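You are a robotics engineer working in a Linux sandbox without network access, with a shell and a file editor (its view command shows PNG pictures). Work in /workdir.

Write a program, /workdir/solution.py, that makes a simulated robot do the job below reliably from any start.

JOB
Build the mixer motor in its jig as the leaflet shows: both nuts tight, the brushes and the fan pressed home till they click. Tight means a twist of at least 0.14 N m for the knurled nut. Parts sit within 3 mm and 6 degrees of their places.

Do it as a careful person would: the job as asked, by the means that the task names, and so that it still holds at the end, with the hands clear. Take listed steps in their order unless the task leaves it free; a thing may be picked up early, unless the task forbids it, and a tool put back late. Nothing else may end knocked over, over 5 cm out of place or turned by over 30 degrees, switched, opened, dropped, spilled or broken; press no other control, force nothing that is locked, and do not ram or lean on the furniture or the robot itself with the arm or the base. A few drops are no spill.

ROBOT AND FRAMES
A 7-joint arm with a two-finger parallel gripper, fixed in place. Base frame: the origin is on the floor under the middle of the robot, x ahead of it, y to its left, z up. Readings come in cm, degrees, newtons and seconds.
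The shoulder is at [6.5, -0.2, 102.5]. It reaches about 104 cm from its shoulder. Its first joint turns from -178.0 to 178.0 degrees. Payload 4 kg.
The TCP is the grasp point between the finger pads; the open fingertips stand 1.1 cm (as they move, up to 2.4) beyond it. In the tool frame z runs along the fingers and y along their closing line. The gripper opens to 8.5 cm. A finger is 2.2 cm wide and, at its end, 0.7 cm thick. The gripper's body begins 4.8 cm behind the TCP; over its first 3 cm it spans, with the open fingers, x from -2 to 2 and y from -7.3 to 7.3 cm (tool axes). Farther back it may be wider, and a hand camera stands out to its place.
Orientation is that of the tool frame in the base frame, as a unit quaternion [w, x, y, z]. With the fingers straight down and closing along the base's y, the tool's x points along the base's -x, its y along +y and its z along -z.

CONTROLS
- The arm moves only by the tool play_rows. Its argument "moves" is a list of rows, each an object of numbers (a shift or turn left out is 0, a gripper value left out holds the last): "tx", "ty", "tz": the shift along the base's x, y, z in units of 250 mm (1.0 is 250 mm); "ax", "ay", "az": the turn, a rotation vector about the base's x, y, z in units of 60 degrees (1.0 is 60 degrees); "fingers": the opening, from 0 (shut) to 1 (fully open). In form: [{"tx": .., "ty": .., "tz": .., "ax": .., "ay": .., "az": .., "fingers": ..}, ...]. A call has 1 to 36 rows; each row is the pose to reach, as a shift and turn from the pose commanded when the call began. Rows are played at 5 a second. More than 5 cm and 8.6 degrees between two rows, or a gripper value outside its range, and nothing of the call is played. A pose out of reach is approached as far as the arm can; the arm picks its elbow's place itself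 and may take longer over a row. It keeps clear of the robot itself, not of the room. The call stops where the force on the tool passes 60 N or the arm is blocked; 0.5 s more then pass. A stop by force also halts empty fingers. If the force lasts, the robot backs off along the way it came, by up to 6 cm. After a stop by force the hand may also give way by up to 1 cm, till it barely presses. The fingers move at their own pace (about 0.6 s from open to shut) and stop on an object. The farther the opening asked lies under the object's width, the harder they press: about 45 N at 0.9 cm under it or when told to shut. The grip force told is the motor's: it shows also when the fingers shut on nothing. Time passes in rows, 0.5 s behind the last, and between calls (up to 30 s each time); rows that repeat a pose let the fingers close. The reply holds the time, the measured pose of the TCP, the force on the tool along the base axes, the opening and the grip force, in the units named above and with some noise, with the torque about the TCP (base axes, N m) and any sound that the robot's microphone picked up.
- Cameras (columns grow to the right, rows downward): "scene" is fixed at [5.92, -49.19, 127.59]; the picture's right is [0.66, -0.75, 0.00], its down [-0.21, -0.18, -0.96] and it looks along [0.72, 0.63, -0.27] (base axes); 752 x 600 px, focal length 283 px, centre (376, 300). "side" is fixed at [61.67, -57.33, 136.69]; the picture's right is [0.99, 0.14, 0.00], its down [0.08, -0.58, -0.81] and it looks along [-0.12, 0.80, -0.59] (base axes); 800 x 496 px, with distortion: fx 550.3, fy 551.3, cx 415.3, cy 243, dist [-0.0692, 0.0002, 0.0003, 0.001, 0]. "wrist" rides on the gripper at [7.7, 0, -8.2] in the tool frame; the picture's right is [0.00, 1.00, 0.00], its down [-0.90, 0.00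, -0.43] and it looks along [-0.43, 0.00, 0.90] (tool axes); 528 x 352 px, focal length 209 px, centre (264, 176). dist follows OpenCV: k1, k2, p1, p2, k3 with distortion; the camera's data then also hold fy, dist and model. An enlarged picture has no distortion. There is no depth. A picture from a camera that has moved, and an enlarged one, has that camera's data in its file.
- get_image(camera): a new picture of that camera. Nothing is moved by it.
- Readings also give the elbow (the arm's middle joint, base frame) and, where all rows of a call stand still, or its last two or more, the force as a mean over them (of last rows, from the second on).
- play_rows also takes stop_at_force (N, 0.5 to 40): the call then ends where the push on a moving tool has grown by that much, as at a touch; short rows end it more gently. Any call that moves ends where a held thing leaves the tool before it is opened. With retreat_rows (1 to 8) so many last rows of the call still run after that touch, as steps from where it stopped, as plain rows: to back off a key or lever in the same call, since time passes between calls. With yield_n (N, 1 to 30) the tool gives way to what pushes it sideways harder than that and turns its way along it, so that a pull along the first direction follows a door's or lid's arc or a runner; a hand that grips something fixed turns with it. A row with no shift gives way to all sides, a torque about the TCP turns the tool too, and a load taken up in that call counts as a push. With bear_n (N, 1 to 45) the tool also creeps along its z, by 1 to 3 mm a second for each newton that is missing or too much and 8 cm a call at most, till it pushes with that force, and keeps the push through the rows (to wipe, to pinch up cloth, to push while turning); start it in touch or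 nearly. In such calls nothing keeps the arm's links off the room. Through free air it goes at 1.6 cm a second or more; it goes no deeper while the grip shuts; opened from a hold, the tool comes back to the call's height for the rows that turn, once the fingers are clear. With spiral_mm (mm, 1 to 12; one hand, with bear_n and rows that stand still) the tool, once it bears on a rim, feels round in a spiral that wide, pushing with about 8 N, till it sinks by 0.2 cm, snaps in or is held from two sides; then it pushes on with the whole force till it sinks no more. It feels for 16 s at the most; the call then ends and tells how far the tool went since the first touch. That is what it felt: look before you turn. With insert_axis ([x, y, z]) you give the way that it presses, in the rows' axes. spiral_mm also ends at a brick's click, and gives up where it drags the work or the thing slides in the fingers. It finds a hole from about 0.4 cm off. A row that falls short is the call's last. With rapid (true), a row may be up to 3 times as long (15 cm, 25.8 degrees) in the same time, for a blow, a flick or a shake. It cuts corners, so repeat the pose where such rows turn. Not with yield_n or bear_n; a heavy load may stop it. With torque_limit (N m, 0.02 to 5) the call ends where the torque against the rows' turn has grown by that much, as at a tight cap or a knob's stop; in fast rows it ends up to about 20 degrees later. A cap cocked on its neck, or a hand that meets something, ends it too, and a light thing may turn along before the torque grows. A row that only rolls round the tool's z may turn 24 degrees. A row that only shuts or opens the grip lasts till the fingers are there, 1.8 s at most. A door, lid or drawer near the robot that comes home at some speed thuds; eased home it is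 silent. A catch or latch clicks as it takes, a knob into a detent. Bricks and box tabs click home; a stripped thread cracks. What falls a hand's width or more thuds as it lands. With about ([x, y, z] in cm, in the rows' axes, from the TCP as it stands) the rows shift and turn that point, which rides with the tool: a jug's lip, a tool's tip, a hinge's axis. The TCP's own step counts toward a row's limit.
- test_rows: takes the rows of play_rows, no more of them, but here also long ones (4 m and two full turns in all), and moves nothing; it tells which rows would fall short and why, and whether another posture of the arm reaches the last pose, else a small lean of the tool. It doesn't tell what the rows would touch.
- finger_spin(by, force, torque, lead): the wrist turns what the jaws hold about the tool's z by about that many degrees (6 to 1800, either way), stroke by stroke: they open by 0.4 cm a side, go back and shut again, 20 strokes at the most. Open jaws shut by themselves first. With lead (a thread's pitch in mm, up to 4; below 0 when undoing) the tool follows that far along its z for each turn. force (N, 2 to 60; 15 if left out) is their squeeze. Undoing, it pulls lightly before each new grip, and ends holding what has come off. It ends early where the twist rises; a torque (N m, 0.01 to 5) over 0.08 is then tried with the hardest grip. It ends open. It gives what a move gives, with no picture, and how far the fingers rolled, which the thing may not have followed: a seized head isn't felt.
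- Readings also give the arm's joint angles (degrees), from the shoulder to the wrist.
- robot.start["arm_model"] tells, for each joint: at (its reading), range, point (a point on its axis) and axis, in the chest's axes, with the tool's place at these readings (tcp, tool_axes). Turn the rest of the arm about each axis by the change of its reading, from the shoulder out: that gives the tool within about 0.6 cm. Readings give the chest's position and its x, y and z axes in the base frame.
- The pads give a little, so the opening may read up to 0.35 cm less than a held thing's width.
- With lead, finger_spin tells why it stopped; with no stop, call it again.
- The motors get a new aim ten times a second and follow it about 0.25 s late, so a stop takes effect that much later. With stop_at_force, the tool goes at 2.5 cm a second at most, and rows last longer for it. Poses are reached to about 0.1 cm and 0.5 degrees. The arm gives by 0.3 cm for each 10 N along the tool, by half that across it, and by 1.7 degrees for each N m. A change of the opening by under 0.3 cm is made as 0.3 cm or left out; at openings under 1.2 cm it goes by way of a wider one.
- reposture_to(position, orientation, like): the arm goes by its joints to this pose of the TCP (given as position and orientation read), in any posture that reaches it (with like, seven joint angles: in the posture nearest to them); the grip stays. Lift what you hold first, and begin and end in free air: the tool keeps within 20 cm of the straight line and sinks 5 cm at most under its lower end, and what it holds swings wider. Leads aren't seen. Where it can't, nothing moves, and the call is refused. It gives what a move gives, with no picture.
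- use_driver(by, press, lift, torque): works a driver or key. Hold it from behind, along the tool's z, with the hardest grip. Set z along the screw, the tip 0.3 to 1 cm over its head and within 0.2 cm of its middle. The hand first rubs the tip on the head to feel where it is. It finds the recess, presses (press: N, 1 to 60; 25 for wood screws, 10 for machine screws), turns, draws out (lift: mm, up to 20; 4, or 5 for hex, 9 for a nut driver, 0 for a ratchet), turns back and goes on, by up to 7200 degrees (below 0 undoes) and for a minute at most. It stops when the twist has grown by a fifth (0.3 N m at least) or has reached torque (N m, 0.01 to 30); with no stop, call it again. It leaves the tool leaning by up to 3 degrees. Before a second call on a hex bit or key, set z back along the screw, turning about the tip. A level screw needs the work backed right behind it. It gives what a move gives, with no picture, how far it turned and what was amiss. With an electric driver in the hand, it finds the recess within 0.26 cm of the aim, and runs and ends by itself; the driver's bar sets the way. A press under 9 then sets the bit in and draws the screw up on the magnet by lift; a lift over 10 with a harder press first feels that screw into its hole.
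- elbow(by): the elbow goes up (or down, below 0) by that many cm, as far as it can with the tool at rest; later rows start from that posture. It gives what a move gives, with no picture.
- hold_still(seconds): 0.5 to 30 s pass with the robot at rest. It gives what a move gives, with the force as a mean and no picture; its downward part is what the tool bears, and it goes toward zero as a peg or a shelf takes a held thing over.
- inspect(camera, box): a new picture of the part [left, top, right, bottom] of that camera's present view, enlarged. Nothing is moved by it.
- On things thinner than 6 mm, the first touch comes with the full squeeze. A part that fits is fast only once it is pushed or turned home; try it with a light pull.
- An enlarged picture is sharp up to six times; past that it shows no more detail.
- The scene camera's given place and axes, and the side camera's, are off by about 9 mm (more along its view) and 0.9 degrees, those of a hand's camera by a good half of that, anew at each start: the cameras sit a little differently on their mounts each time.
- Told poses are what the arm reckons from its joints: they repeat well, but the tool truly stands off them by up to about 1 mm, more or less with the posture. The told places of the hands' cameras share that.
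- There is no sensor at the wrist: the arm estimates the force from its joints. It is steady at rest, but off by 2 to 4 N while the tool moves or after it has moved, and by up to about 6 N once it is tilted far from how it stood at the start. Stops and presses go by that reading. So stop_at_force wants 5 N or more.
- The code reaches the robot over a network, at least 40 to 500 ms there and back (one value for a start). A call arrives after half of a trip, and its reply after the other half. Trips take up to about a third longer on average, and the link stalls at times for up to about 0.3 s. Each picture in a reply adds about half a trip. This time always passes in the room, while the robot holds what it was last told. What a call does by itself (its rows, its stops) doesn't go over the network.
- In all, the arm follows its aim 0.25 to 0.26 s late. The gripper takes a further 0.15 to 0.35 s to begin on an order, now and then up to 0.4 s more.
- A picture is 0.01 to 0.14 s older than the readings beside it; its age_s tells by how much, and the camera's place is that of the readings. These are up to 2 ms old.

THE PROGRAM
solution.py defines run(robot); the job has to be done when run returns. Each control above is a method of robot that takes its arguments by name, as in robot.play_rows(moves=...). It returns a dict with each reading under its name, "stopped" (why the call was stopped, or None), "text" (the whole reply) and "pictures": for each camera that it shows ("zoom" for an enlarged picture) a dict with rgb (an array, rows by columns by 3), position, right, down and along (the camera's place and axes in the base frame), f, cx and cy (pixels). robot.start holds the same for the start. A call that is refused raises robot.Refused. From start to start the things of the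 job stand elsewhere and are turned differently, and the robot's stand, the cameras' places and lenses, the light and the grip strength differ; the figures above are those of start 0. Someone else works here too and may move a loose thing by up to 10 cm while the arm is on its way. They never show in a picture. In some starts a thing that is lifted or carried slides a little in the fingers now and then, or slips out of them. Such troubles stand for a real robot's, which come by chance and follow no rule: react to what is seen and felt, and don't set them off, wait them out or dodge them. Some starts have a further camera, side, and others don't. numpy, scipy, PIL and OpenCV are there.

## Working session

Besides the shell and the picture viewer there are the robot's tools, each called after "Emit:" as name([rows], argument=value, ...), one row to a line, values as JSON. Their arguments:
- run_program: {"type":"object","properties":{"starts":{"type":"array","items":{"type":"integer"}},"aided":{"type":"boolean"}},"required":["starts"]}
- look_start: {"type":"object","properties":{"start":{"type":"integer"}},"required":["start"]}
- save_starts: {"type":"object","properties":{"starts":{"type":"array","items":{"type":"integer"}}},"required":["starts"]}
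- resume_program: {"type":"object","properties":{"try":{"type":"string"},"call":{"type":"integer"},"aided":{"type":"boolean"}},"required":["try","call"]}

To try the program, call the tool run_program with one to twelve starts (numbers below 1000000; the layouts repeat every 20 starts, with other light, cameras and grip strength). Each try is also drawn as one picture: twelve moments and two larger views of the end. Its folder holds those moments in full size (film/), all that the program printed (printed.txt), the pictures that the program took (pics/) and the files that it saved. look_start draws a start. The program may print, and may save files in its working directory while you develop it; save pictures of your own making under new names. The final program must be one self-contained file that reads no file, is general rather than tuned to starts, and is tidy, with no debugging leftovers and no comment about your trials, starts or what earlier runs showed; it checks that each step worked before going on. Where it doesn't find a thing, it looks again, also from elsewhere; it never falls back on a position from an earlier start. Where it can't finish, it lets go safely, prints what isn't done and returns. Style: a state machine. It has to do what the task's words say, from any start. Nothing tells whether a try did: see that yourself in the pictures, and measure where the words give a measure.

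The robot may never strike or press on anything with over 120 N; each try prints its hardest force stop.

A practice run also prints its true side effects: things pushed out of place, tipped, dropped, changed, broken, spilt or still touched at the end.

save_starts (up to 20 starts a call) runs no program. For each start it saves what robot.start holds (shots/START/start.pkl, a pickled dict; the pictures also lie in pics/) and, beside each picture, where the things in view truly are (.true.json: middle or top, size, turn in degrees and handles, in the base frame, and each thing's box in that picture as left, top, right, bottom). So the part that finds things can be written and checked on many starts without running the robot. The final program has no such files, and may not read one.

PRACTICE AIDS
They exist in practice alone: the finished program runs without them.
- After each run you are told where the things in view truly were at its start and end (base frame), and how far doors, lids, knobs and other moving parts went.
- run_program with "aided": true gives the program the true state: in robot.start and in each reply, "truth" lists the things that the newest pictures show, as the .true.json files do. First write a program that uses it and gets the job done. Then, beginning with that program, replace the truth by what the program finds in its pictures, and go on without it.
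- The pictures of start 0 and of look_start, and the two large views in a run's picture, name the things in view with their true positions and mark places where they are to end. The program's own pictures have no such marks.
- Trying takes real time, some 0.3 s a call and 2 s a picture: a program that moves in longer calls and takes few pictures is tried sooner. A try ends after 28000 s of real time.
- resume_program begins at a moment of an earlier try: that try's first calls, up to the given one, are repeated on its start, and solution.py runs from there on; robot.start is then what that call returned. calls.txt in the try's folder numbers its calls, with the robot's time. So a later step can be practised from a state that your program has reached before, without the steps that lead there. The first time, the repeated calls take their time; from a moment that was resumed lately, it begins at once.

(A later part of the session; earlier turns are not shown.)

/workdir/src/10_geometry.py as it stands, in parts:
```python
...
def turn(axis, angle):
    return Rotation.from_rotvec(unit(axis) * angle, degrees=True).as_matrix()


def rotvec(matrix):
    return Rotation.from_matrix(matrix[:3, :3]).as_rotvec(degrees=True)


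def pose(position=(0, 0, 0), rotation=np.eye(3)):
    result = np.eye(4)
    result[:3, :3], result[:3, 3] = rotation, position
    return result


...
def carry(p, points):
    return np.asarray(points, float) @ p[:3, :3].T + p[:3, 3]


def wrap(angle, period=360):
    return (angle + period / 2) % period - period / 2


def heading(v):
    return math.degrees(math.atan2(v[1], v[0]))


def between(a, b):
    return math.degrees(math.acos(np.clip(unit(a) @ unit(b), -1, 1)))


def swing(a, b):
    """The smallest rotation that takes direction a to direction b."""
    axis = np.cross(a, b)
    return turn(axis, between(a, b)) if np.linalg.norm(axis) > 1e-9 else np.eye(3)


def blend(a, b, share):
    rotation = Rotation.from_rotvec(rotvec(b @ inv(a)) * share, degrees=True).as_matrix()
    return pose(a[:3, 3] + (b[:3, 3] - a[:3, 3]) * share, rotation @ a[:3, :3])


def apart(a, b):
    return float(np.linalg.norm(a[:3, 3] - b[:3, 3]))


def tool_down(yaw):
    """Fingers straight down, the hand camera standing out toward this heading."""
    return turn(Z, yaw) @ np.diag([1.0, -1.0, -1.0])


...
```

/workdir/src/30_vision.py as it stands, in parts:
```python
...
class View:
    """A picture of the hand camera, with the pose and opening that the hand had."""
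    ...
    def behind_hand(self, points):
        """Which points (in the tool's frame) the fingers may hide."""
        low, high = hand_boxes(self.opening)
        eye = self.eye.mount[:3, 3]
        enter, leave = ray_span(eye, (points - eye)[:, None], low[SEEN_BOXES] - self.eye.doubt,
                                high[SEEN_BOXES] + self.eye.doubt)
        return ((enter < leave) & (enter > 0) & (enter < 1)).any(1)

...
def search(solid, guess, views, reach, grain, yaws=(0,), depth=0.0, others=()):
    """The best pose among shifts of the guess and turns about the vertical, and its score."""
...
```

View /tmp/m1.png

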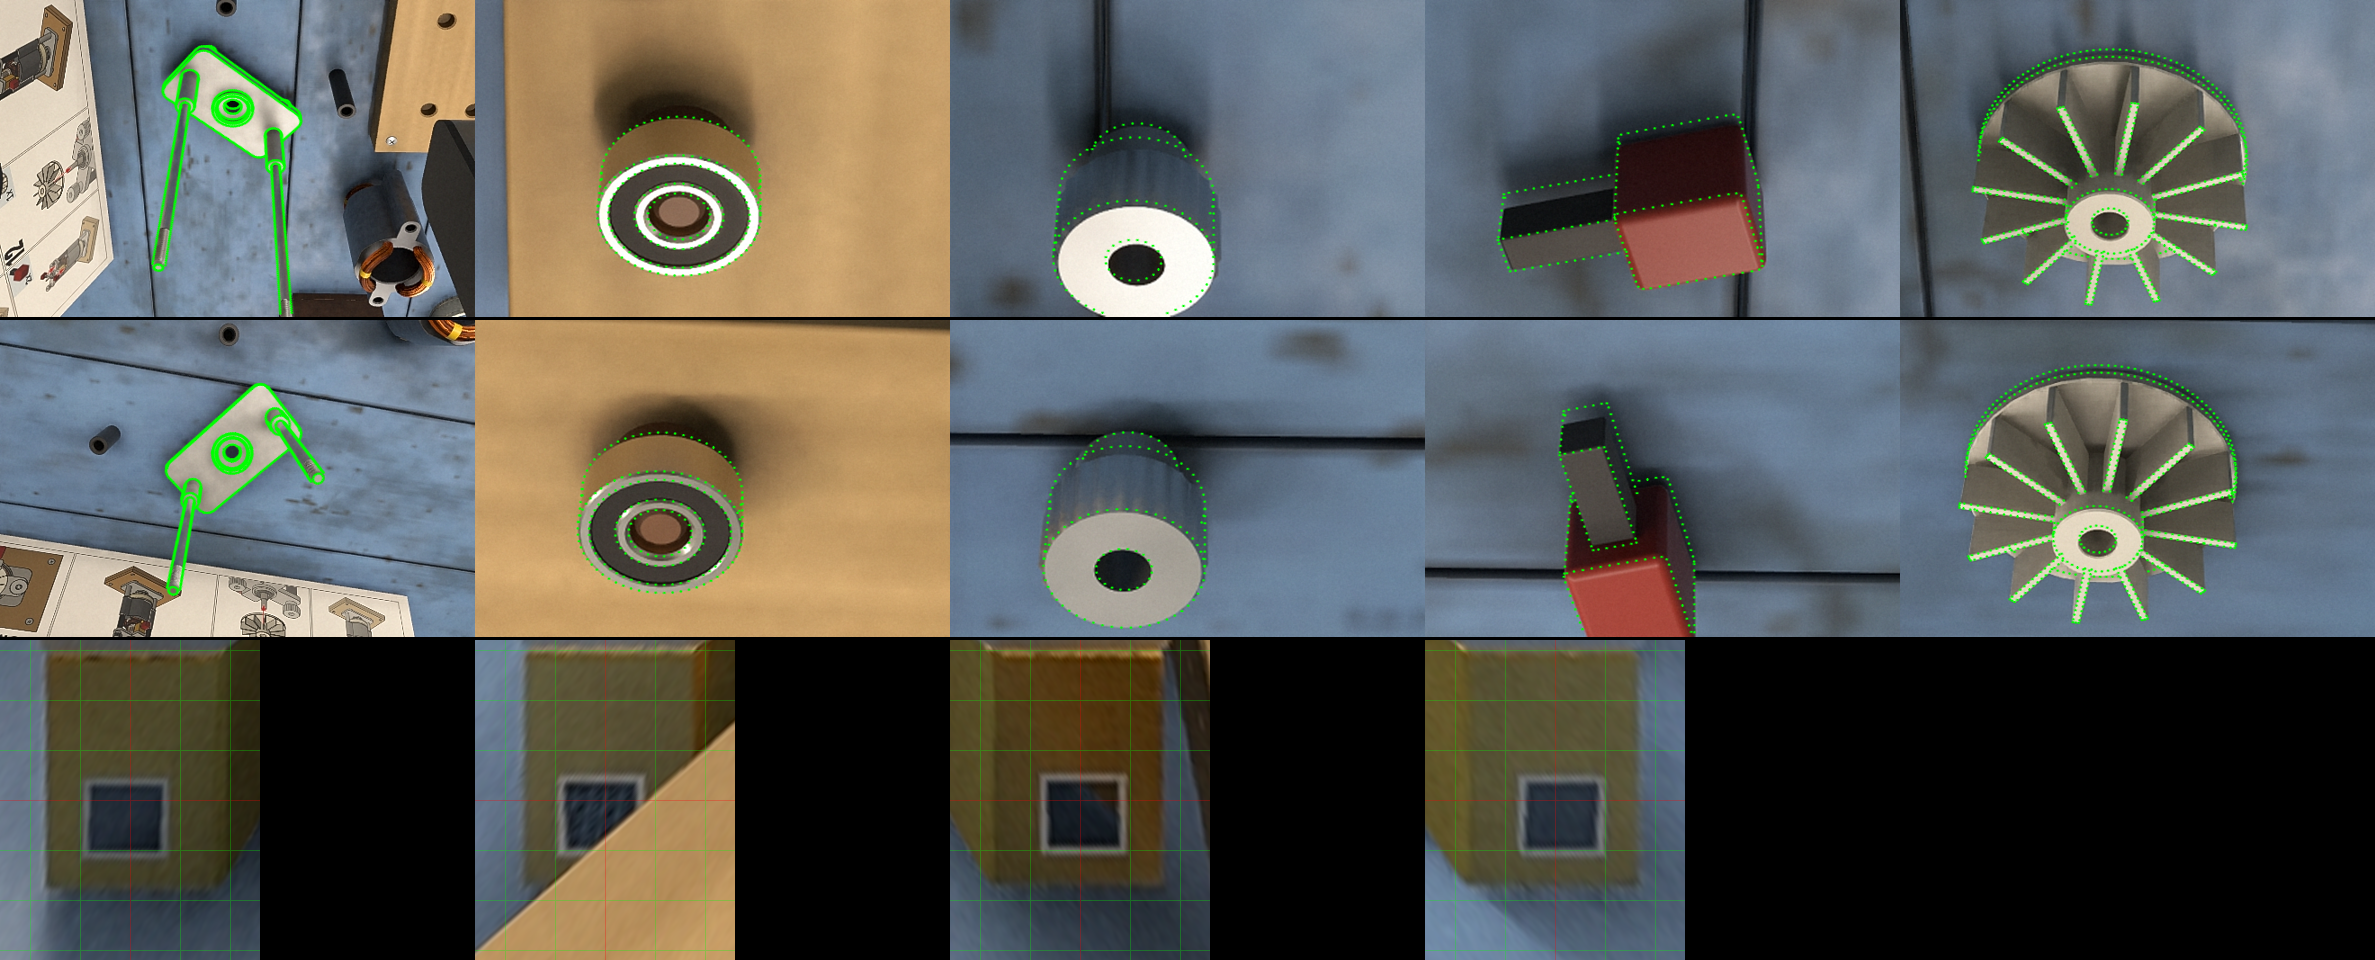

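```bash
cd /workdir; cat > src/20_parts.py <<'EOF'


# ---------------------------------------------------------------- the hand

def tip_reach(opening):
    """How far the fingertips stand beyond the TCP."""
    return 1.13 + math.sqrt(5.715 ** 2 - (opening / 2 - 0.55) ** 2) - 4.355


def hand_boxes(opening):
    """The hand as boxes in the tool's frame: low corners, high corners, radii of the upright edges."""
    tip, y = tip_reach(opening), opening / 2
    finger = [(1.1, y, y + 0.75, tip - 3.8, tip),
              (0.8, y + 0.7, y + 1.4, tip - 3.8, tip - 0.6),
              (1.95, y + 0.1, y + 1.7, tip - 5.2, tip - 3.8),
              (1.4, y + 0.1, y + 3.15, tip - 5.7, tip - 4.4),
              (1.95, 0.6 + y * 0.3, min(y + 4.4, 7.3), tip - 7.2, tip - 5.2),
              (1.95, 0.0, 6.2 + y * 0.26, -9.5, tip - 7.2)]
    boxes = [(-x, min(s * a, s * b), z0, x, max(s * a, s * b), z1, 0) for x, a, b, z0, z1 in finger for s in (1, -1)]
    boxes += [(-2.0, -3.8, -7.8, 2.0, 3.8, -4.8, 0),      # palm
              (-3.0, -3.8, -9.3, 3.0, 3.8, -7.8, 2.0),
              (-3.8, -3.8, -14.2, 3.8, 3.8, -9.3, 3.8),
              (-5.0, -1.6, -14.2, -3.5, 1.6, -10.0, 0),   # cable socket
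              (3.0, -1.2, -14.0, 7.0, 1.2, -9.5, 0),      # camera and its bracket
              (5.5, -2.3, -12.5, 11.0, 2.3, -6.4, 0),
              (0.0, -4.8, -19.0, 8.0, 4.8, -14.2, 1.5),
              (-4.8, -4.8, -36.0, 4.8, 4.8, -14.2, 4.8)]  # wrist
    boxes = np.array(boxes)
    return boxes[:, :3], boxes[:, 3:6], boxes[:, 6]


SEEN_BOXES = slice(0, 13)


def hand_gap(tool, opening, points, most=3.0):
    """The distance from the hand to the nearest of the points, up to `most`."""
    low, high, radius = hand_boxes(opening)
    local = carry(inv(tool), points)
    local = local[((local > low.min(0) - most) & (local < high.max(0) + most)).all(1)]
    gap = most
    for a, b, r in zip(low, high, radius):
        q = np.abs(local - (a + b) / 2) - (b - a) / 2
        q = q[q.max(1) < gap]
        if len(q):
            side = np.hypot(*np.maximum(q[:, :2] + r, 0).T) + np.minimum((q[:, :2] + r).max(1), 0) - r
            depth = np.minimum(np.maximum(side, q[:, 2]), 0)
            gap = min(gap, (np.hypot(np.maximum(side, 0), np.maximum(q[:, 2], 0)) + depth).min())
    return float(gap)


def hand_lowest(tool, opening):
    low, high, radius = hand_boxes(opening)
    up = tool[2, :3]
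    half = (high - low) / 2 - radius[:, None] * (1, 1, 0)
    return float(((low + high) / 2 @ up - half @ np.abs(up) - radius * np.hypot(*up[:2])).min() + tool[2, 3])
EOF
sed -i 's/low, high = hand_boxes(self.opening)/low, high, _ = hand_boxes(self.opening)/' src/30_vision.py
cat > src/40_arm.py <<'EOF'


# ---------------------------------------------------------------- the arm

FULL_OPEN = 8.5


class Trouble(Exception):
    """Something went otherwise than planned; the state machine looks again."""


class Eye:
    """Where the hand camera sits on the tool: as told, and as calibrated."""

    def __init__(self, told):
        self.told, self.mount, self.doubt = told, told, 1.0


def camera_pose(picture):
    axes = np.column_stack([picture["right"], picture["down"], picture["along"]])
    return pose(picture["position"], Rotation.from_matrix(axes).as_matrix())


class Arm:
    def __init__(self, robot):
        self.robot = robot
        self.read(robot.start)
        self.aim, self.asked = self.tool, self.opening
        model, chest = robot.start["arm_model"], np.array(robot.start["chest position"])
        points = np.array(model["point"]) + chest
        self.shoulder = np.r_[points[0, :2], points[1, 2]]
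        self.upper_arm = np.linalg.norm(points[3] - points[1])
        self.forearm = np.linalg.norm(points[5] - points[3])
        self.hand = np.linalg.norm(np.array(model["tcp"]) + chest - points[5])
        self.lens = robot.start["pictures"]["wrist"]
        self.eye = Eye(inv(self.tool) @ camera_pose(self.lens))
        self.mounts = []

    def read(self, reply):
        w, x, y, z = reply["orientation"]
        self.tool = pose(reply["position"], Rotation.from_quat([x, y, z, w]).as_matrix())
        self.force, self.torque = np.array(reply["ft_force"]), np.array(reply["torque"])
        self.opening, self.joints = reply["width"], reply["joint angles"]
        self.stopped, self.text = reply["stopped"], reply["text"]
        return reply

    # -- what the arm can reach

    def polar(self, tool):
        """Bearing, distance and height round the shoulder, then the tool's lean (two numbers) and roll."""
        offset = tool[:3, 3] - self.shoulder
        local = turn(Z, -heading(offset)) @ tool[:3, :3]
        lean = swing(-Z, local[:, 2])
        return np.r_[heading(offset), np.hypot(*offset[:2]), tool[2, 3], rotvec(lean)[:2], heading(lean.T @ local[:, 0])]

    def from_polar(self, polar):
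        bearing, distance, height, lean_x, lean_y, roll = polar
        lean = Rotation.from_rotvec([lean_x, lean_y, 0], degrees=True).as_matrix()
        position = np.r_[(self.shoulder + turn(Z, bearing) @ X * distance)[:2], height]
        return pose(position, turn(Z, bearing) @ lean @ tool_down(roll))

    def posture(self, tool):
        """How much reach is to spare (cm), and the wrist's three angles with the elbow up."""
        offset = tool[:3, 3] - self.hand * tool[:3, 2] - self.shoulder
        length, a, b = np.linalg.norm(offset), self.upper_arm, self.forearm
        spare = min(a + b - 0.6 - length, length - 27, np.hypot(*offset[:2]) - 20)
        bend = math.degrees(math.acos(np.clip((b * b + length * length - a * a) / (2 * b * length), -1, 1)))
        droop = bend - math.degrees(math.asin(offset[2] / length))
        local = (turn(Z, heading(offset)) @ turn(Y, droop - 90) @ tool_down(0)).T @ tool[:3, :3]
        twist_in, fold = heading(-local[:, 2]), between(local[:, 2], Z)
        if abs(twist_in) > 90:
            twist_in, fold = wrap(twist_in + 180), -fold
        roll = heading((turn(Z, twist_in) @ turn(Y, -fold)).T @ local[:, 0])
        return min(spare, (114 - abs(fold)) / 3), twist_in, fold, roll

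    def reaches(self, tool, spare=0.0):
        return self.posture(tool)[0] >= spare

    # -- moving

    def play(self, poses, opening=None, base=None, **options):
        """Play poses as rows. They count from the measured pose unless `base` is given."""
        base = self.tool if base is None else base
        if opening is not None:
            self.asked = float(np.clip(opening, 0, FULL_OPEN))
        for first in range(0, len(poses), 36):
            rows = []
            for p in poses[first:first + 36]:
                numbers = np.r_[(p[:3, 3] - base[:3, 3]) / 25, rotvec(p @ inv(base)) / 60]
                rows.append(dict(zip(("tx", "ty", "tz", "ax", "ay", "az"), map(float, numbers))))
                if opening is not None:
                    rows[-1]["fingers"] = self.asked / FULL_OPEN
                if len(rows) > 1 and np.linalg.norm(numbers[3:]) > 2.9:
                    break
            self.read(self.robot.play_rows(moves=rows, **options))
            base = self.aim = self.tool if self.stopped else poses[first + len(rows) - 1]
            if self.stopped:
                return False
            if len(rows) < len(poses[first:first + 36]):
                return self.play(poses[first + len(rows):], None, base, **options)
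        return True

    @staticmethod
    def line(start, goal, step=4.0, angle=7.5):
        count = max(1, math.ceil(apart(start, goal) / step), math.ceil(np.linalg.norm(rotvec(goal @ inv(start))) / angle))
        return [blend(start, goal, (i + 1) / count) for i in range(count)]

    def go(self, goal, step=4.0, opening=None, **options):
        return self.play(self.line(self.tool, goal, step), opening, **options)

    def push(self, offset, step=0.2, **options):
        """Move the commanded pose on by an offset, whatever the tool has met."""
        return self.play(self.line(self.aim, pose(offset) @ self.aim, step), base=self.aim, **options)

    def set_fingers(self, opening):
        self.play([self.aim], opening, base=self.aim)

    # -- seeing

    def look(self, box):
        picture = self.robot.inspect(camera="wrist", box=[int(round(b)) for b in box])["pictures"]["zoom"]
        camera = camera_pose(picture)
        self.mounts.append(inv(self.tool) @ camera)
        return View(picture, camera @ inv(self.eye.told), self.opening, self.eye)

    def look_at(self, points, margin=0.6):
        """An enlarged picture that takes in these points."""
        height, width = self.lens["rgb"].shape[:2]
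        local = carry(inv(self.tool @ self.eye.mount), points)
        depth = np.maximum(local[:, 2:], 3.0)
        pixels = local[:, :2] / depth * self.lens["f"] + (self.lens["cx"], self.lens["cy"])
        pixels = np.clip(pixels, 0, (width, height))
        rim = margin * self.lens["f"] / depth.min()
        share = np.clip(((np.ptp(pixels, axis=0) + 2 * rim) / (width, height)).max(), 1 / 6, 0.9)
        size = share * np.array([width, height])
        corner = np.clip((pixels.min(0) + pixels.max(0) - size) / 2, 0, (width, height) - size)
        return self.look(np.r_[corner, corner + size])
EOF
cat > src/50_survey.py <<'EOF'


# ---------------------------------------------------------------- survey and calibration

def blue_mask(rgb):
    r, g, b = np.moveaxis(rgb.astype(np.float32) + 3, -1, 0)
    return (b > 1.25 * r) & (b > 1.04 * g)


def on_plane(view, pixels, height):
    camera = view.camera
    rays = np.c_[(pixels - view.centre) / view.f, np.ones(len(pixels))] @ camera[:3, :3].T
    return camera[:3, 3] + rays * (height - camera[2, 3]) / np.minimum(rays[:, 2:], -1e-3)
EOF
cat > dev/e1.py <<'EOF'

import pickle
def dump(v): return dict(rgb=v.rgb,f=v.f,cx=v.centre[0]+.5,cy=v.centre[1]+.5,tool=v.tool,w=v.opening)
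def run(robot):
    a=Arm(robot); truth={}
    def note():
        for t in a.read(robot.hold_still(seconds=0.5)).get('truth',[]): truth[t['name'],tuple(np.round(np.array(t['centre'])/2))]=t
    def goto(p):
        s=a.polar(a.tool)
        if abs(s[5])>100 and s[5]*a.joints[6]<0: s[5]+=360*np.sign(a.joints[6])
        g=a.from_polar(p); d=np.array(p)-s
        n=int(max(abs(d[0])*s[1]/57/4,abs(d[1])/4,abs(d[2])/4,(abs(d[0]+d[5])+np.hypot(d[3],d[4]))/7.5,apart(a.tool,g)/3.5))+1
        a.play([a.from_polar(s+d*(i+1)/n) for i in range(n)])
        print(np.round(p),np.round(a.polar(a.tool),1),np.round(a.posture(a.tool),1),a.joints,a.stopped)
    s=a.polar(a.tool); print(s,a.joints,a.posture(a.tool))
    out={'survey':[],'cal':[]}
    for b in range(95,-32,-18):
        goto([b,53,107,0,-18,0])
        for box in ([132,0,396,176],[132,164,396,340]):
            out['survey'].append(dump(a.look(box)))
            note()
    # jig by colour
    best=None
    for d in out['survey']:
        v=View(d,d['tool'],d['w'],a.eye); r,g,b=np.moveaxis(cv2.blur(v.rgb,(3,3)).astype(float)+3,-1,0)
        m=((r>1.45*b)&(g>0.68*r)&(g>1.2*b)).astype(np.uint8)
        for c in cv2.findContours(m,cv2.RETR_EXTERNAL,cv2.CHAIN_APPROX_SIMPLE)[0]:
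            if cv2.contourArea(c)<4000: continue
            (x,y),(l,w),ang=cv2.minAreaRect(on_plane(v,c[:,0].astype(float),73.8)[:,:2].astype(np.float32))
            if l<w: l,w,ang=w,l,ang+90
            g0,sc=search(SOLIDS['jig'],pose([x,y,72],turn(Z,ang)),[v],1.5,0.3,[-3,0,3],1.2)
            if abs(l-15.5)<3 and abs(w-10.5)<3 and (best is None or sc>best[1]): best=(g0,sc)
    J=best[0]; print('jig',J[:3,3],heading(J[:,0]),best[1]); out['jig']=J
    pts=carry(J,SOLIDS['jig'].skin[::20]); jp=a.polar(J)
    def view(roll,lean,height):
        R=a.from_polar([jp[0],jp[1],0,*lean,roll])[:3,:3]
        p=J[:3,3]+Z*1.8-R[:,2]*(height/-R[2,2])
        goto(a.polar(pose(p,R))); out['cal'].append(dump(a.look_at(pts,2.0)))
    for args in [(-120,(0,0),21),(-120,(0,0),36),(0,(0,0),36),(0,(0,0),21),(0,(30,0),20),(0,(-30,0),20),(0,(0,-28),20),(120,(0,0),21)]: view(*args)
    out['told']=a.eye.told; out['mounts']=a.mounts; out['truth']=list(truth.values())
    pickle.dump(out,open('survey.pkl','wb'))
EOF
cat src/*.py dev/e1.py > solution.py
```

```text
(no output)
```

Emit:
run_program(starts=[0,3,6,9], aided=true)

```text
start 0: the program ran to its end; ended at 63 s after 56 calls; force stops 0; side effects: none; picture: runs/008_start0/film.png
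truly, at the start (base frame, cm): lower bracket middle [65.4, 28.6, 80.3], turned -40.0 degrees; sealed bearing middle [48.6, 6.5, 73.7], turned -92.0 degrees; mixer armature middle [45.2, 65.8, 73.8], turned 61.0 degrees; air baffle middle [43.6, 53.8, 72.8], turned 18.0 degrees; field coil middle [53.5, 39.3, 75.6], turned -100.0 degrees; upper bracket middle [41.6, 28.5, 73.7], turned -44.0 degrees; sealed bearing middle [48.4, 0.5, 73.7], turned -92.0 degrees; spacer sleeve middle [65.8, 19.4, 74.1], turned -167.0 degrees; spacer sleeve middle [57.8, 27.0, 74.1], turned -179.0 degrees; knurled nut middle [77.9, -7.8, 72.8], turned -47.0 degrees; carbon brush middle [65.5, 6.0, 72.7], turned -93.0 degrees; knurled nut middle [48.3, -12.9, 72.8], turned 24.0 degrees; carbon brush middle [62.4, -4.5, 72.7], turned -75.0 degrees; cooling fan middle [57.1, -10.6, 72.8], turned 50.0 degrees; drilled block middle [55.8, 55.0, 73.2], turned -90.0 degrees
truly, at the end (base frame, cm): lower bracket middle [65.4, 28.6, 80.3], turned -40.0 degrees; sealed bearing middle [48.6, 6.5, 73.7], turned -92.0 degrees; mixer armature middle [45.2, 65.8, 73.8], turned 61.0 degrees; air baffle middle [43.6, 53.8, 72.8], turned 18.0 degrees; field coil middle [53.5, 39.3, 75.6], turned -100.0 degrees; upper bracket middle [41.6, 28.5, 73.7], turned -44.0 degrees; sealed bearing middle [48.4, 0.5, 73.7], turned -92.0 degrees; spacer sleeve middle [65.8, 19.4, 74.1], turned -167.0 degrees; spacer sleeve middle [57.8, 27.0, 74.1], turned -179.0 degrees; knurled nut middle [77.9, -7.8, 72.8], turned -47.0 degrees; carbon brush middle [65.5, 6.0, 72.7], turned -93.0 degrees; knurled nut middle [48.3, -12.9, 72.8], turned 24.0 degrees; carbon brush middle [62.4, -4.5, 72.7], turned -75.0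 degrees; cooling fan middle [57.1, -10.6, 72.8], turned 50.0 degrees; parts board middle [44.9, 0.6, 73.0], turned -92.0 degrees; leaflet middle [85.3, 25.1, 85.3], turned -91.0 degrees
0e+01  5.30e+01  1.07e+02 -2.00e-01 -1.82e+01 -1.00e-01] [17.8 -0.3 60.4  0.4] [94.4, 17.5, -0.7, 83.9, 0.6, 60.6, -0.5] None
[ 77  53 107   0 -18   0] [ 77.1  53.  107.1   0.3 -17.8  -0.4] [17.6  0.4 61.1 -0. ] [82.0, 17.4, 7.4, 83.9, -3.5, 61.1, 2.8] None
[ 59  53 107   0 -18   0] [ 5.89e+01  5.30e+01  1.07e+02  3.00e-01 -1.80e+01 -1.00e-01] [17.8  0.4 60.6 -0.2] [67.8, 17.5, 12.9, 84.2, -5.7, 60.9, 4.7] None
[ 41  53 107   0 -18   0] [ 41.   53.  107.    0.3 -18.    0. ] [17.8  0.4 60.6 -0.4] [55.6, 17.7, 20.9, 84.4, -9.0, 61.2, 7.6] None
[ 23  53 107   0 -18   0] [ 2.30e+01  5.30e+01  1.07e+02  1.00e-01 -1.80e+01 -2.00e-01] [17.8  0.1 60.7  0.2] [43.7, 18.4, 29.4, 84.6, -12.2, 61.7, 9.9] None
[  5  53 107   0 -18   0] [  5.   53.1 107.   -0.2 -18.2  -0. ] [17.8 -0.3 60.4  0.3] [29.3, 18.7, 34.3, 85.0, -14.2, 61.6, 11.7] None
[-13  53 107   0 -18   0] [-1.30e+01  5.30e+01  1.07e+02  1.00e-01 -1.81e+01  0.00e+00] [17.8  0.1 60.5 -0.1] [15.5, 19.7, 41.1, 85.1, -17.6, 62.6, 14.7] None
[-31  53 107   0 -18   0] [-3.10e+01  5.30e+01  1.07e+02  4.00e-01 -1.81e+01  1.00e-01] [17.8  0.5 60.6 -0.6] [1.3, 20.9, 47.4, 85.1, -21.1, 63.7, 17.5] None
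jig [49.82277145 23.88687401 71.4       ] 93.4466058909893 0.7976768199019053
[  29.   50.   94.    0.    0. -120.] [  28.6   49.9   94.1   -0.2    0.2 -120.2] [ 16.4  -0.2  64.7 120.4] [60.4, 39.0, 55.5, 85.9, -32.7, 72.7, -92.5] None
[  29.   50.  109.    0.    0. -120.] [ 2.850e+01  4.990e+01  1.092e+02 -1.000e-01 -1.000e-01 -1.200e+02] [ 8.10e+00 -1.00e-01  8.96e+01  1.20e+02] [58.7, 32.6, 58.7, 65.8, -27.6, 95.1, -98.6] None
[ 29.  50. 109.   0.   0.  -0.] [ 2.860e+01  4.990e+01  1.092e+02 -1.000e-01  1.000e-01  4.000e-01] [ 8.  -0.1 90.  -0.3] [46.0, 27.6, 31.4, 64.7, -13.8, 91.4, 11.1] None
[29. 50. 94.  0.  0. -0.] [28.6 49.9 94.2  0.1  0.1 -0.4] [16.5  0.2 64.6  0.2] [46.7, 32.5, 29.7, 85.5, -16.9, 66.6, 14.2] None
[16. 51. 93. 29.  7. 13.] [15.7 51.2 93.2 29.1  6.6 13.3] [ 11.1  26.4  80.7 -36.8] [10.0, 42.8, 18.6, 73.8, -36.8, 85.4, 44.5] None
[ 42.  51.  93. -29.   7. -13.] [ 41.6  51.2  93.3 -29.2   6.4 -13.4] [ 11.2 -26.5  80.5  37. ] [77.0, 46.0, 39.3, 74.4, 1.6, 75.9, -17.5] None
[ 29.  39.  93.   0. -28.   0.] [ 28.5  39.3  93.1  -0.2 -27.6   0.4] [ 3.8 -1.5 13.2  1.3] [56.4, 5.8, 30.5, 134.0, -15.3, 13.8, 16.3] None
[ 29.  50.  94.   0.   0. 120.] [ 2.860e+01  4.990e+01  9.420e+01 -1.000e-01  1.000e-01  1.201e+02] [ 1.64e+01 -1.00e-01  6.47e+01 -1.20e+02] [29.6, 30.8, 1.8, 84.5, -1.0, 64.7, 121.0] None

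start 3: the program ran to its end; ended at 63 s after 56 calls; force stops 0; side effects: none; picture: runs/008_start3/film.png
truly, at the start (base frame, cm): lower bracket middle [20.1, 60.5, 80.3], turned -160.0 degrees; sealed bearing middle [46.5, 38.8, 73.7], turned -45.0 degrees; mixer armature middle [37.5, 59.9, 73.8], turned 75.0 degrees; air baffle middle [5.9, 68.6, 72.8], turned -45.0 degrees; field coil middle [43.4, 67.3, 75.6], turned 142.0 degrees; upper bracket middle [42.4, 52.0, 73.7], turned -149.0 degrees; sealed bearing middle [50.8, 34.5, 73.7], turned -45.0 degrees; spacer sleeve middle [19.5, 50.3, 74.1], turned -149.0 degrees; spacer sleeve middle [33.4, 36.5, 74.1], turned -144.0 degrees; knurled nut middle [24.2, 49.5, 72.8], turned -159.0 degrees; carbon brush middle [59.4, 37.2, 72.7], turned -50.0 degrees; knurled nut middle [62.6, 46.0, 72.8], turned -173.0 degrees; carbon brush middle [66.2, 43.6, 72.7], turned -30.0 degrees; cooling fan middle [56.3, 18.0, 72.8], turned -105.0 degrees; drilled block middle [18.2, 74.8, 73.2], turned -45.0 degrees; parts board middle [48.3, 32.1, 73.0], turned -45.0 degrees
truly, at the end (base frame, cm): lower bracket middle [20.1, 60.5, 80.3], turned -160.0 degrees; sealed bearing middle [46.5, 38.8, 73.7], turned -45.0 degrees; mixer armature middle [37.5, 59.9, 73.8], turned 75.0 degrees; air baffle middle [5.9, 68.6, 72.8], turned -45.0 degrees; field coil middle [43.4, 67.3, 75.6], turned 142.0 degrees; upper bracket middle [42.4, 52.0, 73.7], turned -149.0 degrees; sealed bearing middle [50.8, 34.5, 73.7], turned -45.0 degrees; spacer sleeve middle [19.5, 50.3, 74.1], turned -149.0 degrees; spacer sleeve middle [33.4, 36.5, 74.1], turned -144.0 degrees; knurled nut middle [24.2,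 49.5, 72.8], turned -159.0 degrees; carbon brush middle [59.4, 37.2, 72.7], turned -50.0 degrees; knurled nut middle [62.6, 46.0, 72.8], turned -173.0 degrees; carbon brush middle [66.2, 43.6, 72.7], turned -30.0 degrees; cooling fan middle [56.3, 18.0, 72.8], turned -105.0 degrees; parts board middle [48.3, 32.1, 73.0], turned -45.0 degrees; leaflet middle [58.1, 73.5, 85.3], turned -44.0 degrees
05, 70.50452831962289, -103.46333164464272)
[ 95  53 107   0 -18   0] [ 95.   53.  107.1  -0.  -18.2  -0.2] [17.9 -0.  60.4  0.2] [95.0, 17.3, 0.3, 84.0, -0.1, 60.5, 0.2] None
[ 77  53 107   0 -18   0] [ 76.9  53.  106.9   0.3 -17.7  -0.2] [17.7  0.4 60.9 -0.1] [80.5, 17.5, 5.6, 84.0, -2.8, 61.0, 2.3] None
[ 59  53 107   0 -18   0] [ 59.   53.  107.    0.2 -18.    0.3] [17.8  0.2 60.7 -0.5] [68.8, 17.4, 14.0, 84.2, -6.0, 60.9, 5.4] None
[ 41  53 107   0 -18   0] [ 4.090e+01  5.300e+01  1.069e+02  2.000e-01 -1.790e+01 -1.000e-01] [17.8  0.3 60.7 -0.2] [54.8, 17.7, 19.8, 84.4, -8.4, 61.2, 6.9] None
[ 23  53 107   0 -18   0] [ 2.290e+01  5.300e+01  1.071e+02 -1.000e-01 -1.790e+01  1.000e-01] [17.7 -0.1 60.8  0. ] [42.8, 18.1, 28.0, 84.6, -11.5, 61.6, 9.7] None
[  5  53 107   0 -18   0] [  5.   53.1 106.9  -0.  -18.   -0.3] [17.7 -0.  60.6  0.4] [29.7, 19.0, 35.4, 84.8, -15.0, 62.1, 12.1] None
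[-13  53 107   0 -18   0] [-1.30e+01  5.30e+01  1.07e+02  1.00e-01 -1.79e+01  2.00e-01] [17.7  0.1 60.8 -0.3] [14.6, 19.6, 39.9, 84.9, -17.2, 62.6, 14.6] None
[-31  53 107   0 -18   0] [-31.1  53.  107.    0.5 -18.3   0.2] [17.9  0.6 60.2 -0.8] [0.7, 20.4, 46.5, 85.5, -20.7, 63.0, 17.4] None
jig [34.98991394 48.78586502 72.        ] 134.79388809204102 0.6514886263322313
[  59.   57.   95.    0.    0. -120.] [ 5.930e+01  5.680e+01  9.480e+01 -1.000e-01  1.000e-01 -1.198e+02] [ 1.150e+01 -1.000e-01  7.320e+01  1.199e+02] [81.5, 44.5, 46.1, 68.6, -30.8, 79.0, -98.9] None
[  59.   57.  110.    0.    0. -120.] [ 5.930e+01  5.660e+01  1.098e+02  2.000e-01  1.000e-01 -1.198e+02] [  4.5   0.2  99.2 119.7] [75.5, 40.6, 45.5, 44.5, -28.6, 102.9, -105.3] None
[ 59.  57. 110.   0.   0.  -0.] [ 59.2  56.8 109.8   0.4   0.2  -0.2] [ 4.4  0.4 99.4  0. ] [67.6, 38.4, 23.2, 43.4, -14.7, 100.5, 7.4] None
[59. 57. 95.  0.  0. -0.] [59.3 56.7 94.8 -0.1 -0.2  0.1] [11.7 -0.1 72.5 -0. ] [70.8, 40.1, 22.7, 68.7, -14.9, 73.8, 10.5] None
[48. 58. 94. 29.  6. 12.] [47.9 58.  93.9 29.   6.2 11.4] [  7.3  26.5  88.8 -29. ] [39.1, 50.9, 12.6, 54.7, -35.1, 91.6, 33.6] None
[ 71.  58.  94. -29.   6. -12.] [ 70.7  57.8  93.8 -29.2   5.6 -11.4] [  7.7 -26.8  87.7  29.8] [98.7, 52.7, 34.7, 56.8, 1.9, 83.9, -15.1] None
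[ 59.  46.  94.  -0. -28.  -0.] [ 59.4  46.1  93.8  -0.1 -28.3  -0.3] [ 9.5 -0.3 16.3  0.7] [74.2, 13.0, 18.0, 123.0, -16.4, 17.1, 15.9] None
[ 59.  57.  95.   0.   0. 120.] [ 59.2  56.8  94.8  -0.2  -0.4 120.4] [  11.8   -0.2   72.3 -120.3] [53.8, 39.8, -10.7, 67.9, 7.5, 72.6, 115.5] None

start 6: the program ran to its end; ended at 67 s after 56 calls; force stops 0; side effects: none; picture: runs/008_start6/film.png
truly, at the start (base frame, cm): lower bracket middle [51.7, 51.0, 80.3], turned 38.0 degrees; sealed bearing middle [50.7, 26.3, 73.7], turned -45.0 degrees; mixer armature middle [28.2, 43.4, 73.9], turned 109.0 degrees; air baffle middle [25.2, 52.2, 72.8], turned -85.0 degrees; field coil middle [43.9, 59.5, 75.6], turned -121.0 degrees; upper bracket middle [60.9, 38.2, 73.7], turned 24.0 degrees; sealed bearing middle [55.0, 22.1, 73.7], turned -45.0 degrees; spacer sleeve middle [68.4, 22.0, 74.1], turned 166.0 degrees; spacer sleeve middle [52.7, 43.0, 74.1], turned -78.0 degrees; knurled nut middle [33.2, 31.5, 72.8], turned 120.0 degrees; carbon brush middle [60.0, 25.7, 72.7], turned -17.0 degrees; knurled nut middle [46.7, 23.8, 73.6], turned 60.0 degrees; carbon brush middle [72.1, 27.7, 72.7], turned -17.0 degrees; cooling fan middle [75.5, 24.0, 72.8], turned 123.0 degrees; parts board middle [52.5, 19.6, 73.0], turned -45.0 degrees
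truly, at the end (base frame, cm): lower bracket middle [51.7, 51.0, 80.3], turned 38.0 degrees; sealed bearing middle [50.7, 26.3, 73.7], turned -45.0 degrees; mixer armature middle [28.2, 43.4, 73.9], turned 109.0 degrees; air baffle middle [25.2, 52.2, 72.8], turned -85.0 degrees; field coil middle [43.9, 59.5, 75.6], turned -121.0 degrees; upper bracket middle [60.9, 38.2, 73.7], turned 24.0 degrees; sealed bearing middle [55.0, 22.1, 73.7], turned -45.0 degrees; spacer sleeve middle [68.4, 22.0, 74.1], turned 166.0 degrees; spacer sleeve middle [52.7, 43.0, 74.1], turned -78.0 degrees; knurled nut middle [33.2, 31.5, 72.8], turned 120.0 degrees; carbon brush middle [60.0, 25.7, 72.7], turned -17.0 degrees; knurled nut middle [46.7, 23.8, 73.6], turned 60.0 degrees; carbon brush middle [72.1, 27.7, 72.7], turned -17.0 degrees; cooling fan middle [75.5, 24.0, 72.8], turned 123.0 degrees; parts board middle [52.5, 19.6, 73.0], turned -45.0 degrees; drilled block middle [21.8, 64.2, 73.2], turned -45.0 degrees
000e-01] [17.7 -0.1 61.   0.4] [66.8, 22.6, -41.9, 82.5, 19.8, 63.5, -15.6] None
[ 77  53 107   0 -18   0] [ 7.70e+01  5.30e+01  1.07e+02  1.00e-01 -1.81e+01 -2.00e-01] [17.8  0.2 60.5  0. ] [52.1, 21.1, -35.8, 83.1, 16.2, 62.1, -12.8] None
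[ 59  53 107   0 -18   0] [ 5.89e+01  5.30e+01  1.07e+02  1.00e-01 -1.81e+01  3.00e-01] [17.9  0.2 60.4 -0.4] [38.2, 20.0, -29.4, 83.2, 12.9, 61.6, -9.8] None
[ 41  53 107   0 -18   0] [ 4.10e+01  5.30e+01  1.07e+02  1.00e-01 -1.81e+01  1.00e-01] [17.9  0.2 60.4 -0.2] [23.1, 19.3, -25.1, 83.4, 10.8, 61.1, -8.4] None
[ 23  53 107   0 -18   0] [ 23.   53.  107.    0.2 -18.   -0.2] [17.8  0.2 60.6  0. ] [10.0, 18.6, -17.9, 83.4, 7.4, 60.9, -6.0] None
[  5  53 107   0 -18   0] [ 5.00e+00  5.31e+01  1.07e+02  4.00e-01 -1.80e+01  1.00e-01] [17.7  0.5 60.7 -0.6] [-3.1, 18.1, -10.7, 83.5, 3.9, 60.8, -2.8] None
[-13  53 107   0 -18   0] [-1.31e+01  5.29e+01  1.07e+02 -0.00e+00 -1.78e+01 -1.00e-01] [17.7 -0.1 60.9  0.1] [-15.4, 17.6, -3.0, 83.7, 1.2, 60.9, -0.8] None
[-31  53 107   0 -18   0] [-3.10e+01  5.30e+01  1.07e+02  1.00e-01 -1.82e+01 -2.00e-01] [17.9  0.2 60.3  0.1] [-27.9, 17.2, 4.5, 84.2, -2.0, 60.4, 1.5] None
jig [37.8093399  39.97149506 70.8       ] 132.27027893066403 0.7229768483286809
[  51.   51.   94.    0.    0. -120.] [ 5.150e+01  5.110e+01  9.360e+01 -6.000e-01  1.000e-01 -1.197e+02] [ 16.4  -0.6  64.8 120.4] [52.4, 32.6, 1.1, 82.6, -0.1, 64.8, -119.7] None
[  51.   51.  109.    0.    0. -120.] [  51.5   51.   108.6    0.6    0.  -120.1] [  8.1   0.6  89.8 119.8] [51.8, 27.7, 1.6, 62.5, -1.3, 89.8, -119.1] None
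[ 51.  51. 109.   0.   0.  -0.] [ 5.150e+01  5.110e+01  1.085e+02  2.000e-01 -2.000e-01 -1.000e-01] [ 8.2  0.2 89.3 -0. ] [38.0, 29.9, -25.2, 62.0, 12.1, 90.3, -8.7] None
[51. 51. 94.  0.  0. -0.] [51.5 51.1 93.6  0.2  0.1 -0.1] [16.4  0.2 64.9 -0.1] [37.4, 34.9, -23.5, 81.9, 14.2, 66.2, -11.4] None
[39. 52. 93. 29.  7. 13.] [38.8 52.4 92.6 29.2  6.5 13.1] [ 11.   26.5  81.  -36.1] [7.5, 48.6, -33.4, 70.0, -4.0, 76.6, 19.9] None
[ 64.  52.  93. -29.   7. -13.] [ 64.   52.3  92.7 -29.4   6.4 -12.8] [ 11.  -26.7  80.9  36.2] [73.9, 44.5, -10.2, 71.0, 32.9, 83.3, -40.4] None
[ 51.  40.  93.  -0. -28.   0.] [ 51.6  40.5  92.6   0.1 -27.9  -0.2] [ 4.3  0.6 11.7 -0.5] [30.7, 9.5, -23.0, 131.5, 19.0, 12.5, -18.8] None
[ 51.  51.  94.   0.   0. 120.] [ 5.160e+01  5.100e+01  9.350e+01  1.000e-01 -1.000e-01  1.198e+02] [ 1.660e+01  1.000e-01  6.430e+01 -1.199e+02] [22.6, 43.3, -53.7, 81.7, 35.4, 72.6, 92.1] None

start 9: the program ran to its end; ended at 73 s after 56 calls; force stops 0; side effects: none; picture: runs/008_start9/film.png
truly, at the start (base frame, cm): lower bracket middle [39.7, 67.7, 80.3], turned 36.0 degrees; sealed bearing middle [57.1, 35.2, 73.7], turned -45.0 degrees; mixer armature middle [42.8, 78.6, 73.8], turned -137.0 degrees; air baffle middle [14.7, 68.1, 72.8], turned -74.0 degrees; field coil middle [50.5, 58.0, 75.6], turned -127.0 degrees; upper bracket middle [65.4, 39.9, 73.7], turned 37.0 degrees; sealed bearing middle [61.4, 31.0, 73.7], turned -45.0 degrees; spacer sleeve middle [55.1, 51.1, 74.1], turned -122.0 degrees; spacer sleeve middle [38.6, 41.2, 74.1], turned 107.0 degrees; knurled nut middle [68.0, 20.2, 72.8], turned 55.0 degrees; carbon brush middle [70.5, 33.7, 72.7], turned -45.0 degrees; knurled nut middle [41.0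, 37.9, 72.8], turned 68.0 degrees; carbon brush middle [74.1, 30.2, 72.7], turned -45.0 degrees; cooling fan middle [70.4, 29.6, 73.6], turned -109.0 degrees
truly, at the end (base frame, cm): lower bracket middle [39.7, 67.7, 80.3], turned 36.0 degrees; sealed bearing middle [57.1, 35.2, 73.7], turned -45.0 degrees; mixer armature middle [42.8, 78.6, 73.8], turned -137.0 degrees; air baffle middle [14.7, 68.1, 72.8], turned -74.0 degrees; field coil middle [50.5, 58.0, 75.6], turned -127.0 degrees; upper bracket middle [65.4, 39.9, 73.7], turned 37.0 degrees; sealed bearing middle [61.4, 31.0, 73.7], turned -45.0 degrees; spacer sleeve middle [55.1, 51.1, 74.1], turned -122.0 degrees; spacer sleeve middle [38.6, 41.2, 74.1], turned 107.0 degrees; knurled nut middle [68.0, 20.2, 72.8], turned 55.0 degrees; carbon brush middle [70.5, 33.7, 72.7], turned -45.0 degrees; knurled nut middle [41.0, 37.9, 72.8], turned 68.0 degrees; carbon brush middle [74.1, 30.2, 72.7], turned -45.0 degrees; cooling fan middle [70.4, 29.6, 73.6], turned -109.0 degrees; parts board middle [58.9, 28.5, 73.0], turned -45.0 degrees; drilled block middle [28.8, 71.3, 73.2], turned -45.0 degrees
90751694, -92.44121782411143)
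[ 95  53 107   0 -18   0] [ 9.50e+01  5.30e+01  1.07e+02  1.00e-01 -1.79e+01  2.00e-01] [17.7  0.1 60.8 -0.2] [95.5, 17.4, 1.1, 83.8, -0.6, 60.9, 0.9] None
[ 77  53 107   0 -18   0] [ 77.   53.  107.    0.2 -17.8  -0.2] [17.7  0.3 61.  -0. ] [81.2, 17.5, 6.5, 83.7, -3.0, 61.0, 2.3] None
[ 59  53 107   0 -18   0] [ 58.9  53.  107.    0.2 -18.3   0.4] [17.9  0.2 60.1 -0.6] [67.1, 17.2, 11.9, 84.6, -5.2, 60.2, 4.8] None
[ 41  53 107   0 -18   0] [ 40.9  53.  107.   -0.2 -18.    0. ] [17.8 -0.3 60.7  0.2] [55.4, 17.7, 20.3, 84.4, -8.1, 61.1, 6.8] None
[ 23  53 107   0 -18   0] [ 23.   53.  107.    0.2 -17.6   0.2] [17.6  0.3 61.2 -0.4] [40.9, 18.2, 25.7, 84.2, -10.9, 61.9, 9.2] None
[  5  53 107   0 -18   0] [ 4.90e+00  5.30e+01  1.07e+02  2.00e-01 -1.79e+01  1.00e-01] [17.7  0.2 60.9 -0.2] [28.5, 18.8, 33.7, 84.6, -14.3, 62.2, 11.8] None
[-13  53 107   0 -18   0] [-13.1  53.  107.    0.2 -18.2  -0.4] [17.9  0.2 60.3  0.2] [15.2, 19.6, 40.8, 85.3, -17.7, 62.3, 14.4] None
[-31  53 107   0 -18   0] [-3.10e+01  5.30e+01  1.07e+02  1.00e-01 -1.81e+01  0.00e+00] [17.9  0.2 60.4 -0.2] [0.1, 20.3, 45.3, 85.3, -19.8, 63.1, 16.5] None
jig [44.82892914 45.83015137 70.8       ] 135.18228912353516 0.6809506134619943
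[  50.   60.   94.    0.    0. -120.] [  49.7   60.1   93.5   -0.2   -0.  -120. ] [  8.9  -0.2  75.5 120.2] [69.5, 49.8, 46.9, 60.7, -34.2, 81.9, -99.8] None
[  50.   60.  109.    0.    0. -120.] [ 4.980e+01  6.000e+01  1.086e+02 -1.000e-01 -0.000e+00 -1.200e+02] [ 2.400e+00 -1.000e-01  1.026e+02  1.200e+02] [62.2, 46.7, 45.6, 34.2, -32.7, 106.4, -107.6] None
[ 50.  60. 109.   0.   0.  -0.] [ 4.980e+01  6.010e+01  1.086e+02 -5.000e-01  1.000e-01  0.000e+00] [ 2.30e+00 -5.00e-01  1.03e+02  1.00e-01] [57.8, 45.1, 28.6, 33.2, -20.1, 104.6, 7.8] None
[50. 60. 94.  0.  0. -0.] [49.6 60.  93.7  0.3  0.   0.1] [ 9.   0.3 75.6 -0.3] [62.1, 46.1, 28.5, 60.6, -20.9, 77.9, 12.8] None
[39. 61. 93. 29.  6. 11.] [39.  61.1 92.5 29.7  5.7 10.8] [  4.9  27.3  91.5 -26.8] [30.6, 56.7, 15.0, 45.7, -38.6, 94.6, 31.7] None
[ 61.  61.  93. -29.   6. -11.] [ 60.6  61.2  92.7 -29.8   5.3 -11.1] [  5.1 -27.5  91.1  27.2] [87.1, 59.0, 39.9, 46.7, -3.8, 88.0, -12.0] None
[ 50.  49.  93.   0. -28.  -0.] [ 49.8  49.4  92.6   0.1 -27.7   0.2] [12.1  0.4 16.6 -0.6] [66.7, 18.5, 21.9, 118.2, -25.9, 18.4, 25.1] None
[ 50.  60.  94.   0.   0. 120.] [ 49.7  60.   93.5   0.3   0.2 120.4] [   8.9    0.3   75.7 -120.6] [48.0, 45.0, -3.3, 59.4, 2.2, 75.8, 119.2] None
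```

```bash
cd /workdir; ls runs; cat runs/*_start3/printed.txt | cut -c1-220
```

```text
002_start0
003_start0
004_start0
005_start0
006_start0
007_start0
008_start0
008_start3
008_start6
008_start9
[ 7.66779410e+01  4.74776116e+01  9.92400000e+01  2.65161634e-02
 -1.11481373e-01  1.03436651e+02] [74.6, 25.0, -2.8, 84.4, 1.3, 70.5, 102.5] (14.498490560125703, 0.02816455499020105, 70.50452831962289, -103.46333164464272)
[ 95  53 107   0 -18   0] [ 95.   53.  107.1  -0.  -18.2  -0.2] [17.9 -0.  60.4  0.2] [95.0, 17.3, 0.3, 84.0, -0.1, 60.5, 0.2] None
[ 77  53 107   0 -18   0] [ 76.9  53.  106.9   0.3 -17.7  -0.2] [17.7  0.4 60.9 -0.1] [80.5, 17.5, 5.6, 84.0, -2.8, 61.0, 2.3] None
[ 59  53 107   0 -18   0] [ 59.   53.  107.    0.2 -18.    0.3] [17.8  0.2 60.7 -0.5] [68.8, 17.4, 14.0, 84.2, -6.0, 60.9, 5.4] None
[ 41  53 107   0 -18   0] [ 4.090e+01  5.300e+01  1.069e+02  2.000e-01 -1.790e+01 -1.000e-01] [17.8  0.3 60.7 -0.2] [54.8, 17.7, 19.8, 84.4, -8.4, 61.2, 6.9] None
[ 23  53 107   0 -18   0] [ 2.290e+01  5.300e+01  1.071e+02 -1.000e-01 -1.790e+01  1.000e-01] [17.7 -0.1 60.8  0. ] [42.8, 18.1, 28.0, 84.6, -11.5, 61.6, 9.7] None
[  5  53 107   0 -18   0] [  5.   53.1 106.9  -0.  -18.   -0.3] [17.7 -0.  60.6  0.4] [29.7, 19.0, 35.4, 84.8, -15.0, 62.1, 12.1] None
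[-13  53 107   0 -18   0] [-1.30e+01  5.30e+01  1.07e+02  1.00e-01 -1.79e+01  2.00e-01] [17.7  0.1 60.8 -0.3] [14.6, 19.6, 39.9, 84.9, -17.2, 62.6, 14.6] None
[-31  53 107   0 -18   0] [-31.1  53.  107.    0.5 -18.3   0.2] [17.9  0.6 60.2 -0.8] [0.7, 20.4, 46.5, 85.5, -20.7, 63.0, 17.4] None
jig [34.98991394 48.78586502 72.        ] 134.79388809204102 0.6514886263322313
[  59.   57.   95.    0.    0. -120.] [ 5.930e+01  5.680e+01  9.480e+01 -1.000e-01  1.000e-01 -1.198e+02] [ 1.150e+01 -1.000e-01  7.320e+01  1.199e+02] [81.5, 44.5, 46.1, 68.6, -30.8, 79.0, -98.9] None
[  59.   57.  110.    0.    0. -120.] [ 5.930e+01  5.660e+01  1.098e+02  2.000e-01  1.000e-01 -1.198e+02] [  4.5   0.2  99.2 119.7] [75.5, 40.6, 45.5, 44.5, -28.6, 102.9, -105.3] None
[ 59.  57. 110.   0.   0.  -0.] [ 59.2  56.8 109.8   0.4   0.2  -0.2] [ 4.4  0.4 99.4  0. ] [67.6, 38.4, 23.2, 43.4, -14.7, 100.5, 7.4] None
[59. 57. 95.  0.  0. -0.] [59.3 56.7 94.8 -0.1 -0.2  0.1] [11.7 -0.1 72.5 -0. ] [70.8, 40.1, 22.7, 68.7, -14.9, 73.8, 10.5] None
[48. 58. 94. 29.  6. 12.] [47.9 58.  93.9 29.   6.2 11.4] [  7.3  26.5  88.8 -29. ] [39.1, 50.9, 12.6, 54.7, -35.1, 91.6, 33.6] None
[ 71.  58.  94. -29.   6. -12.] [ 70.7  57.8  93.8 -29.2   5.6 -11.4] [  7.7 -26.8  87.7  29.8] [98.7, 52.7, 34.7, 56.8, 1.9, 83.9, -15.1] None
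[ 59.  46.  94.  -0. -28.  -0.] [ 59.4  46.1  93.8  -0.1 -28.3  -0.3] [ 9.5 -0.3 16.3  0.7] [74.2, 13.0, 18.0, 123.0, -16.4, 17.1, 15.9] None
[ 59.  57.  95.   0.   0. 120.] [ 59.2  56.8  94.8  -0.2  -0.4 120.4] [  11.8   -0.2   72.3 -120.3] [53.8, 39.8, -10.7, 67.9, 7.5, 72.6, 115.5] None
```

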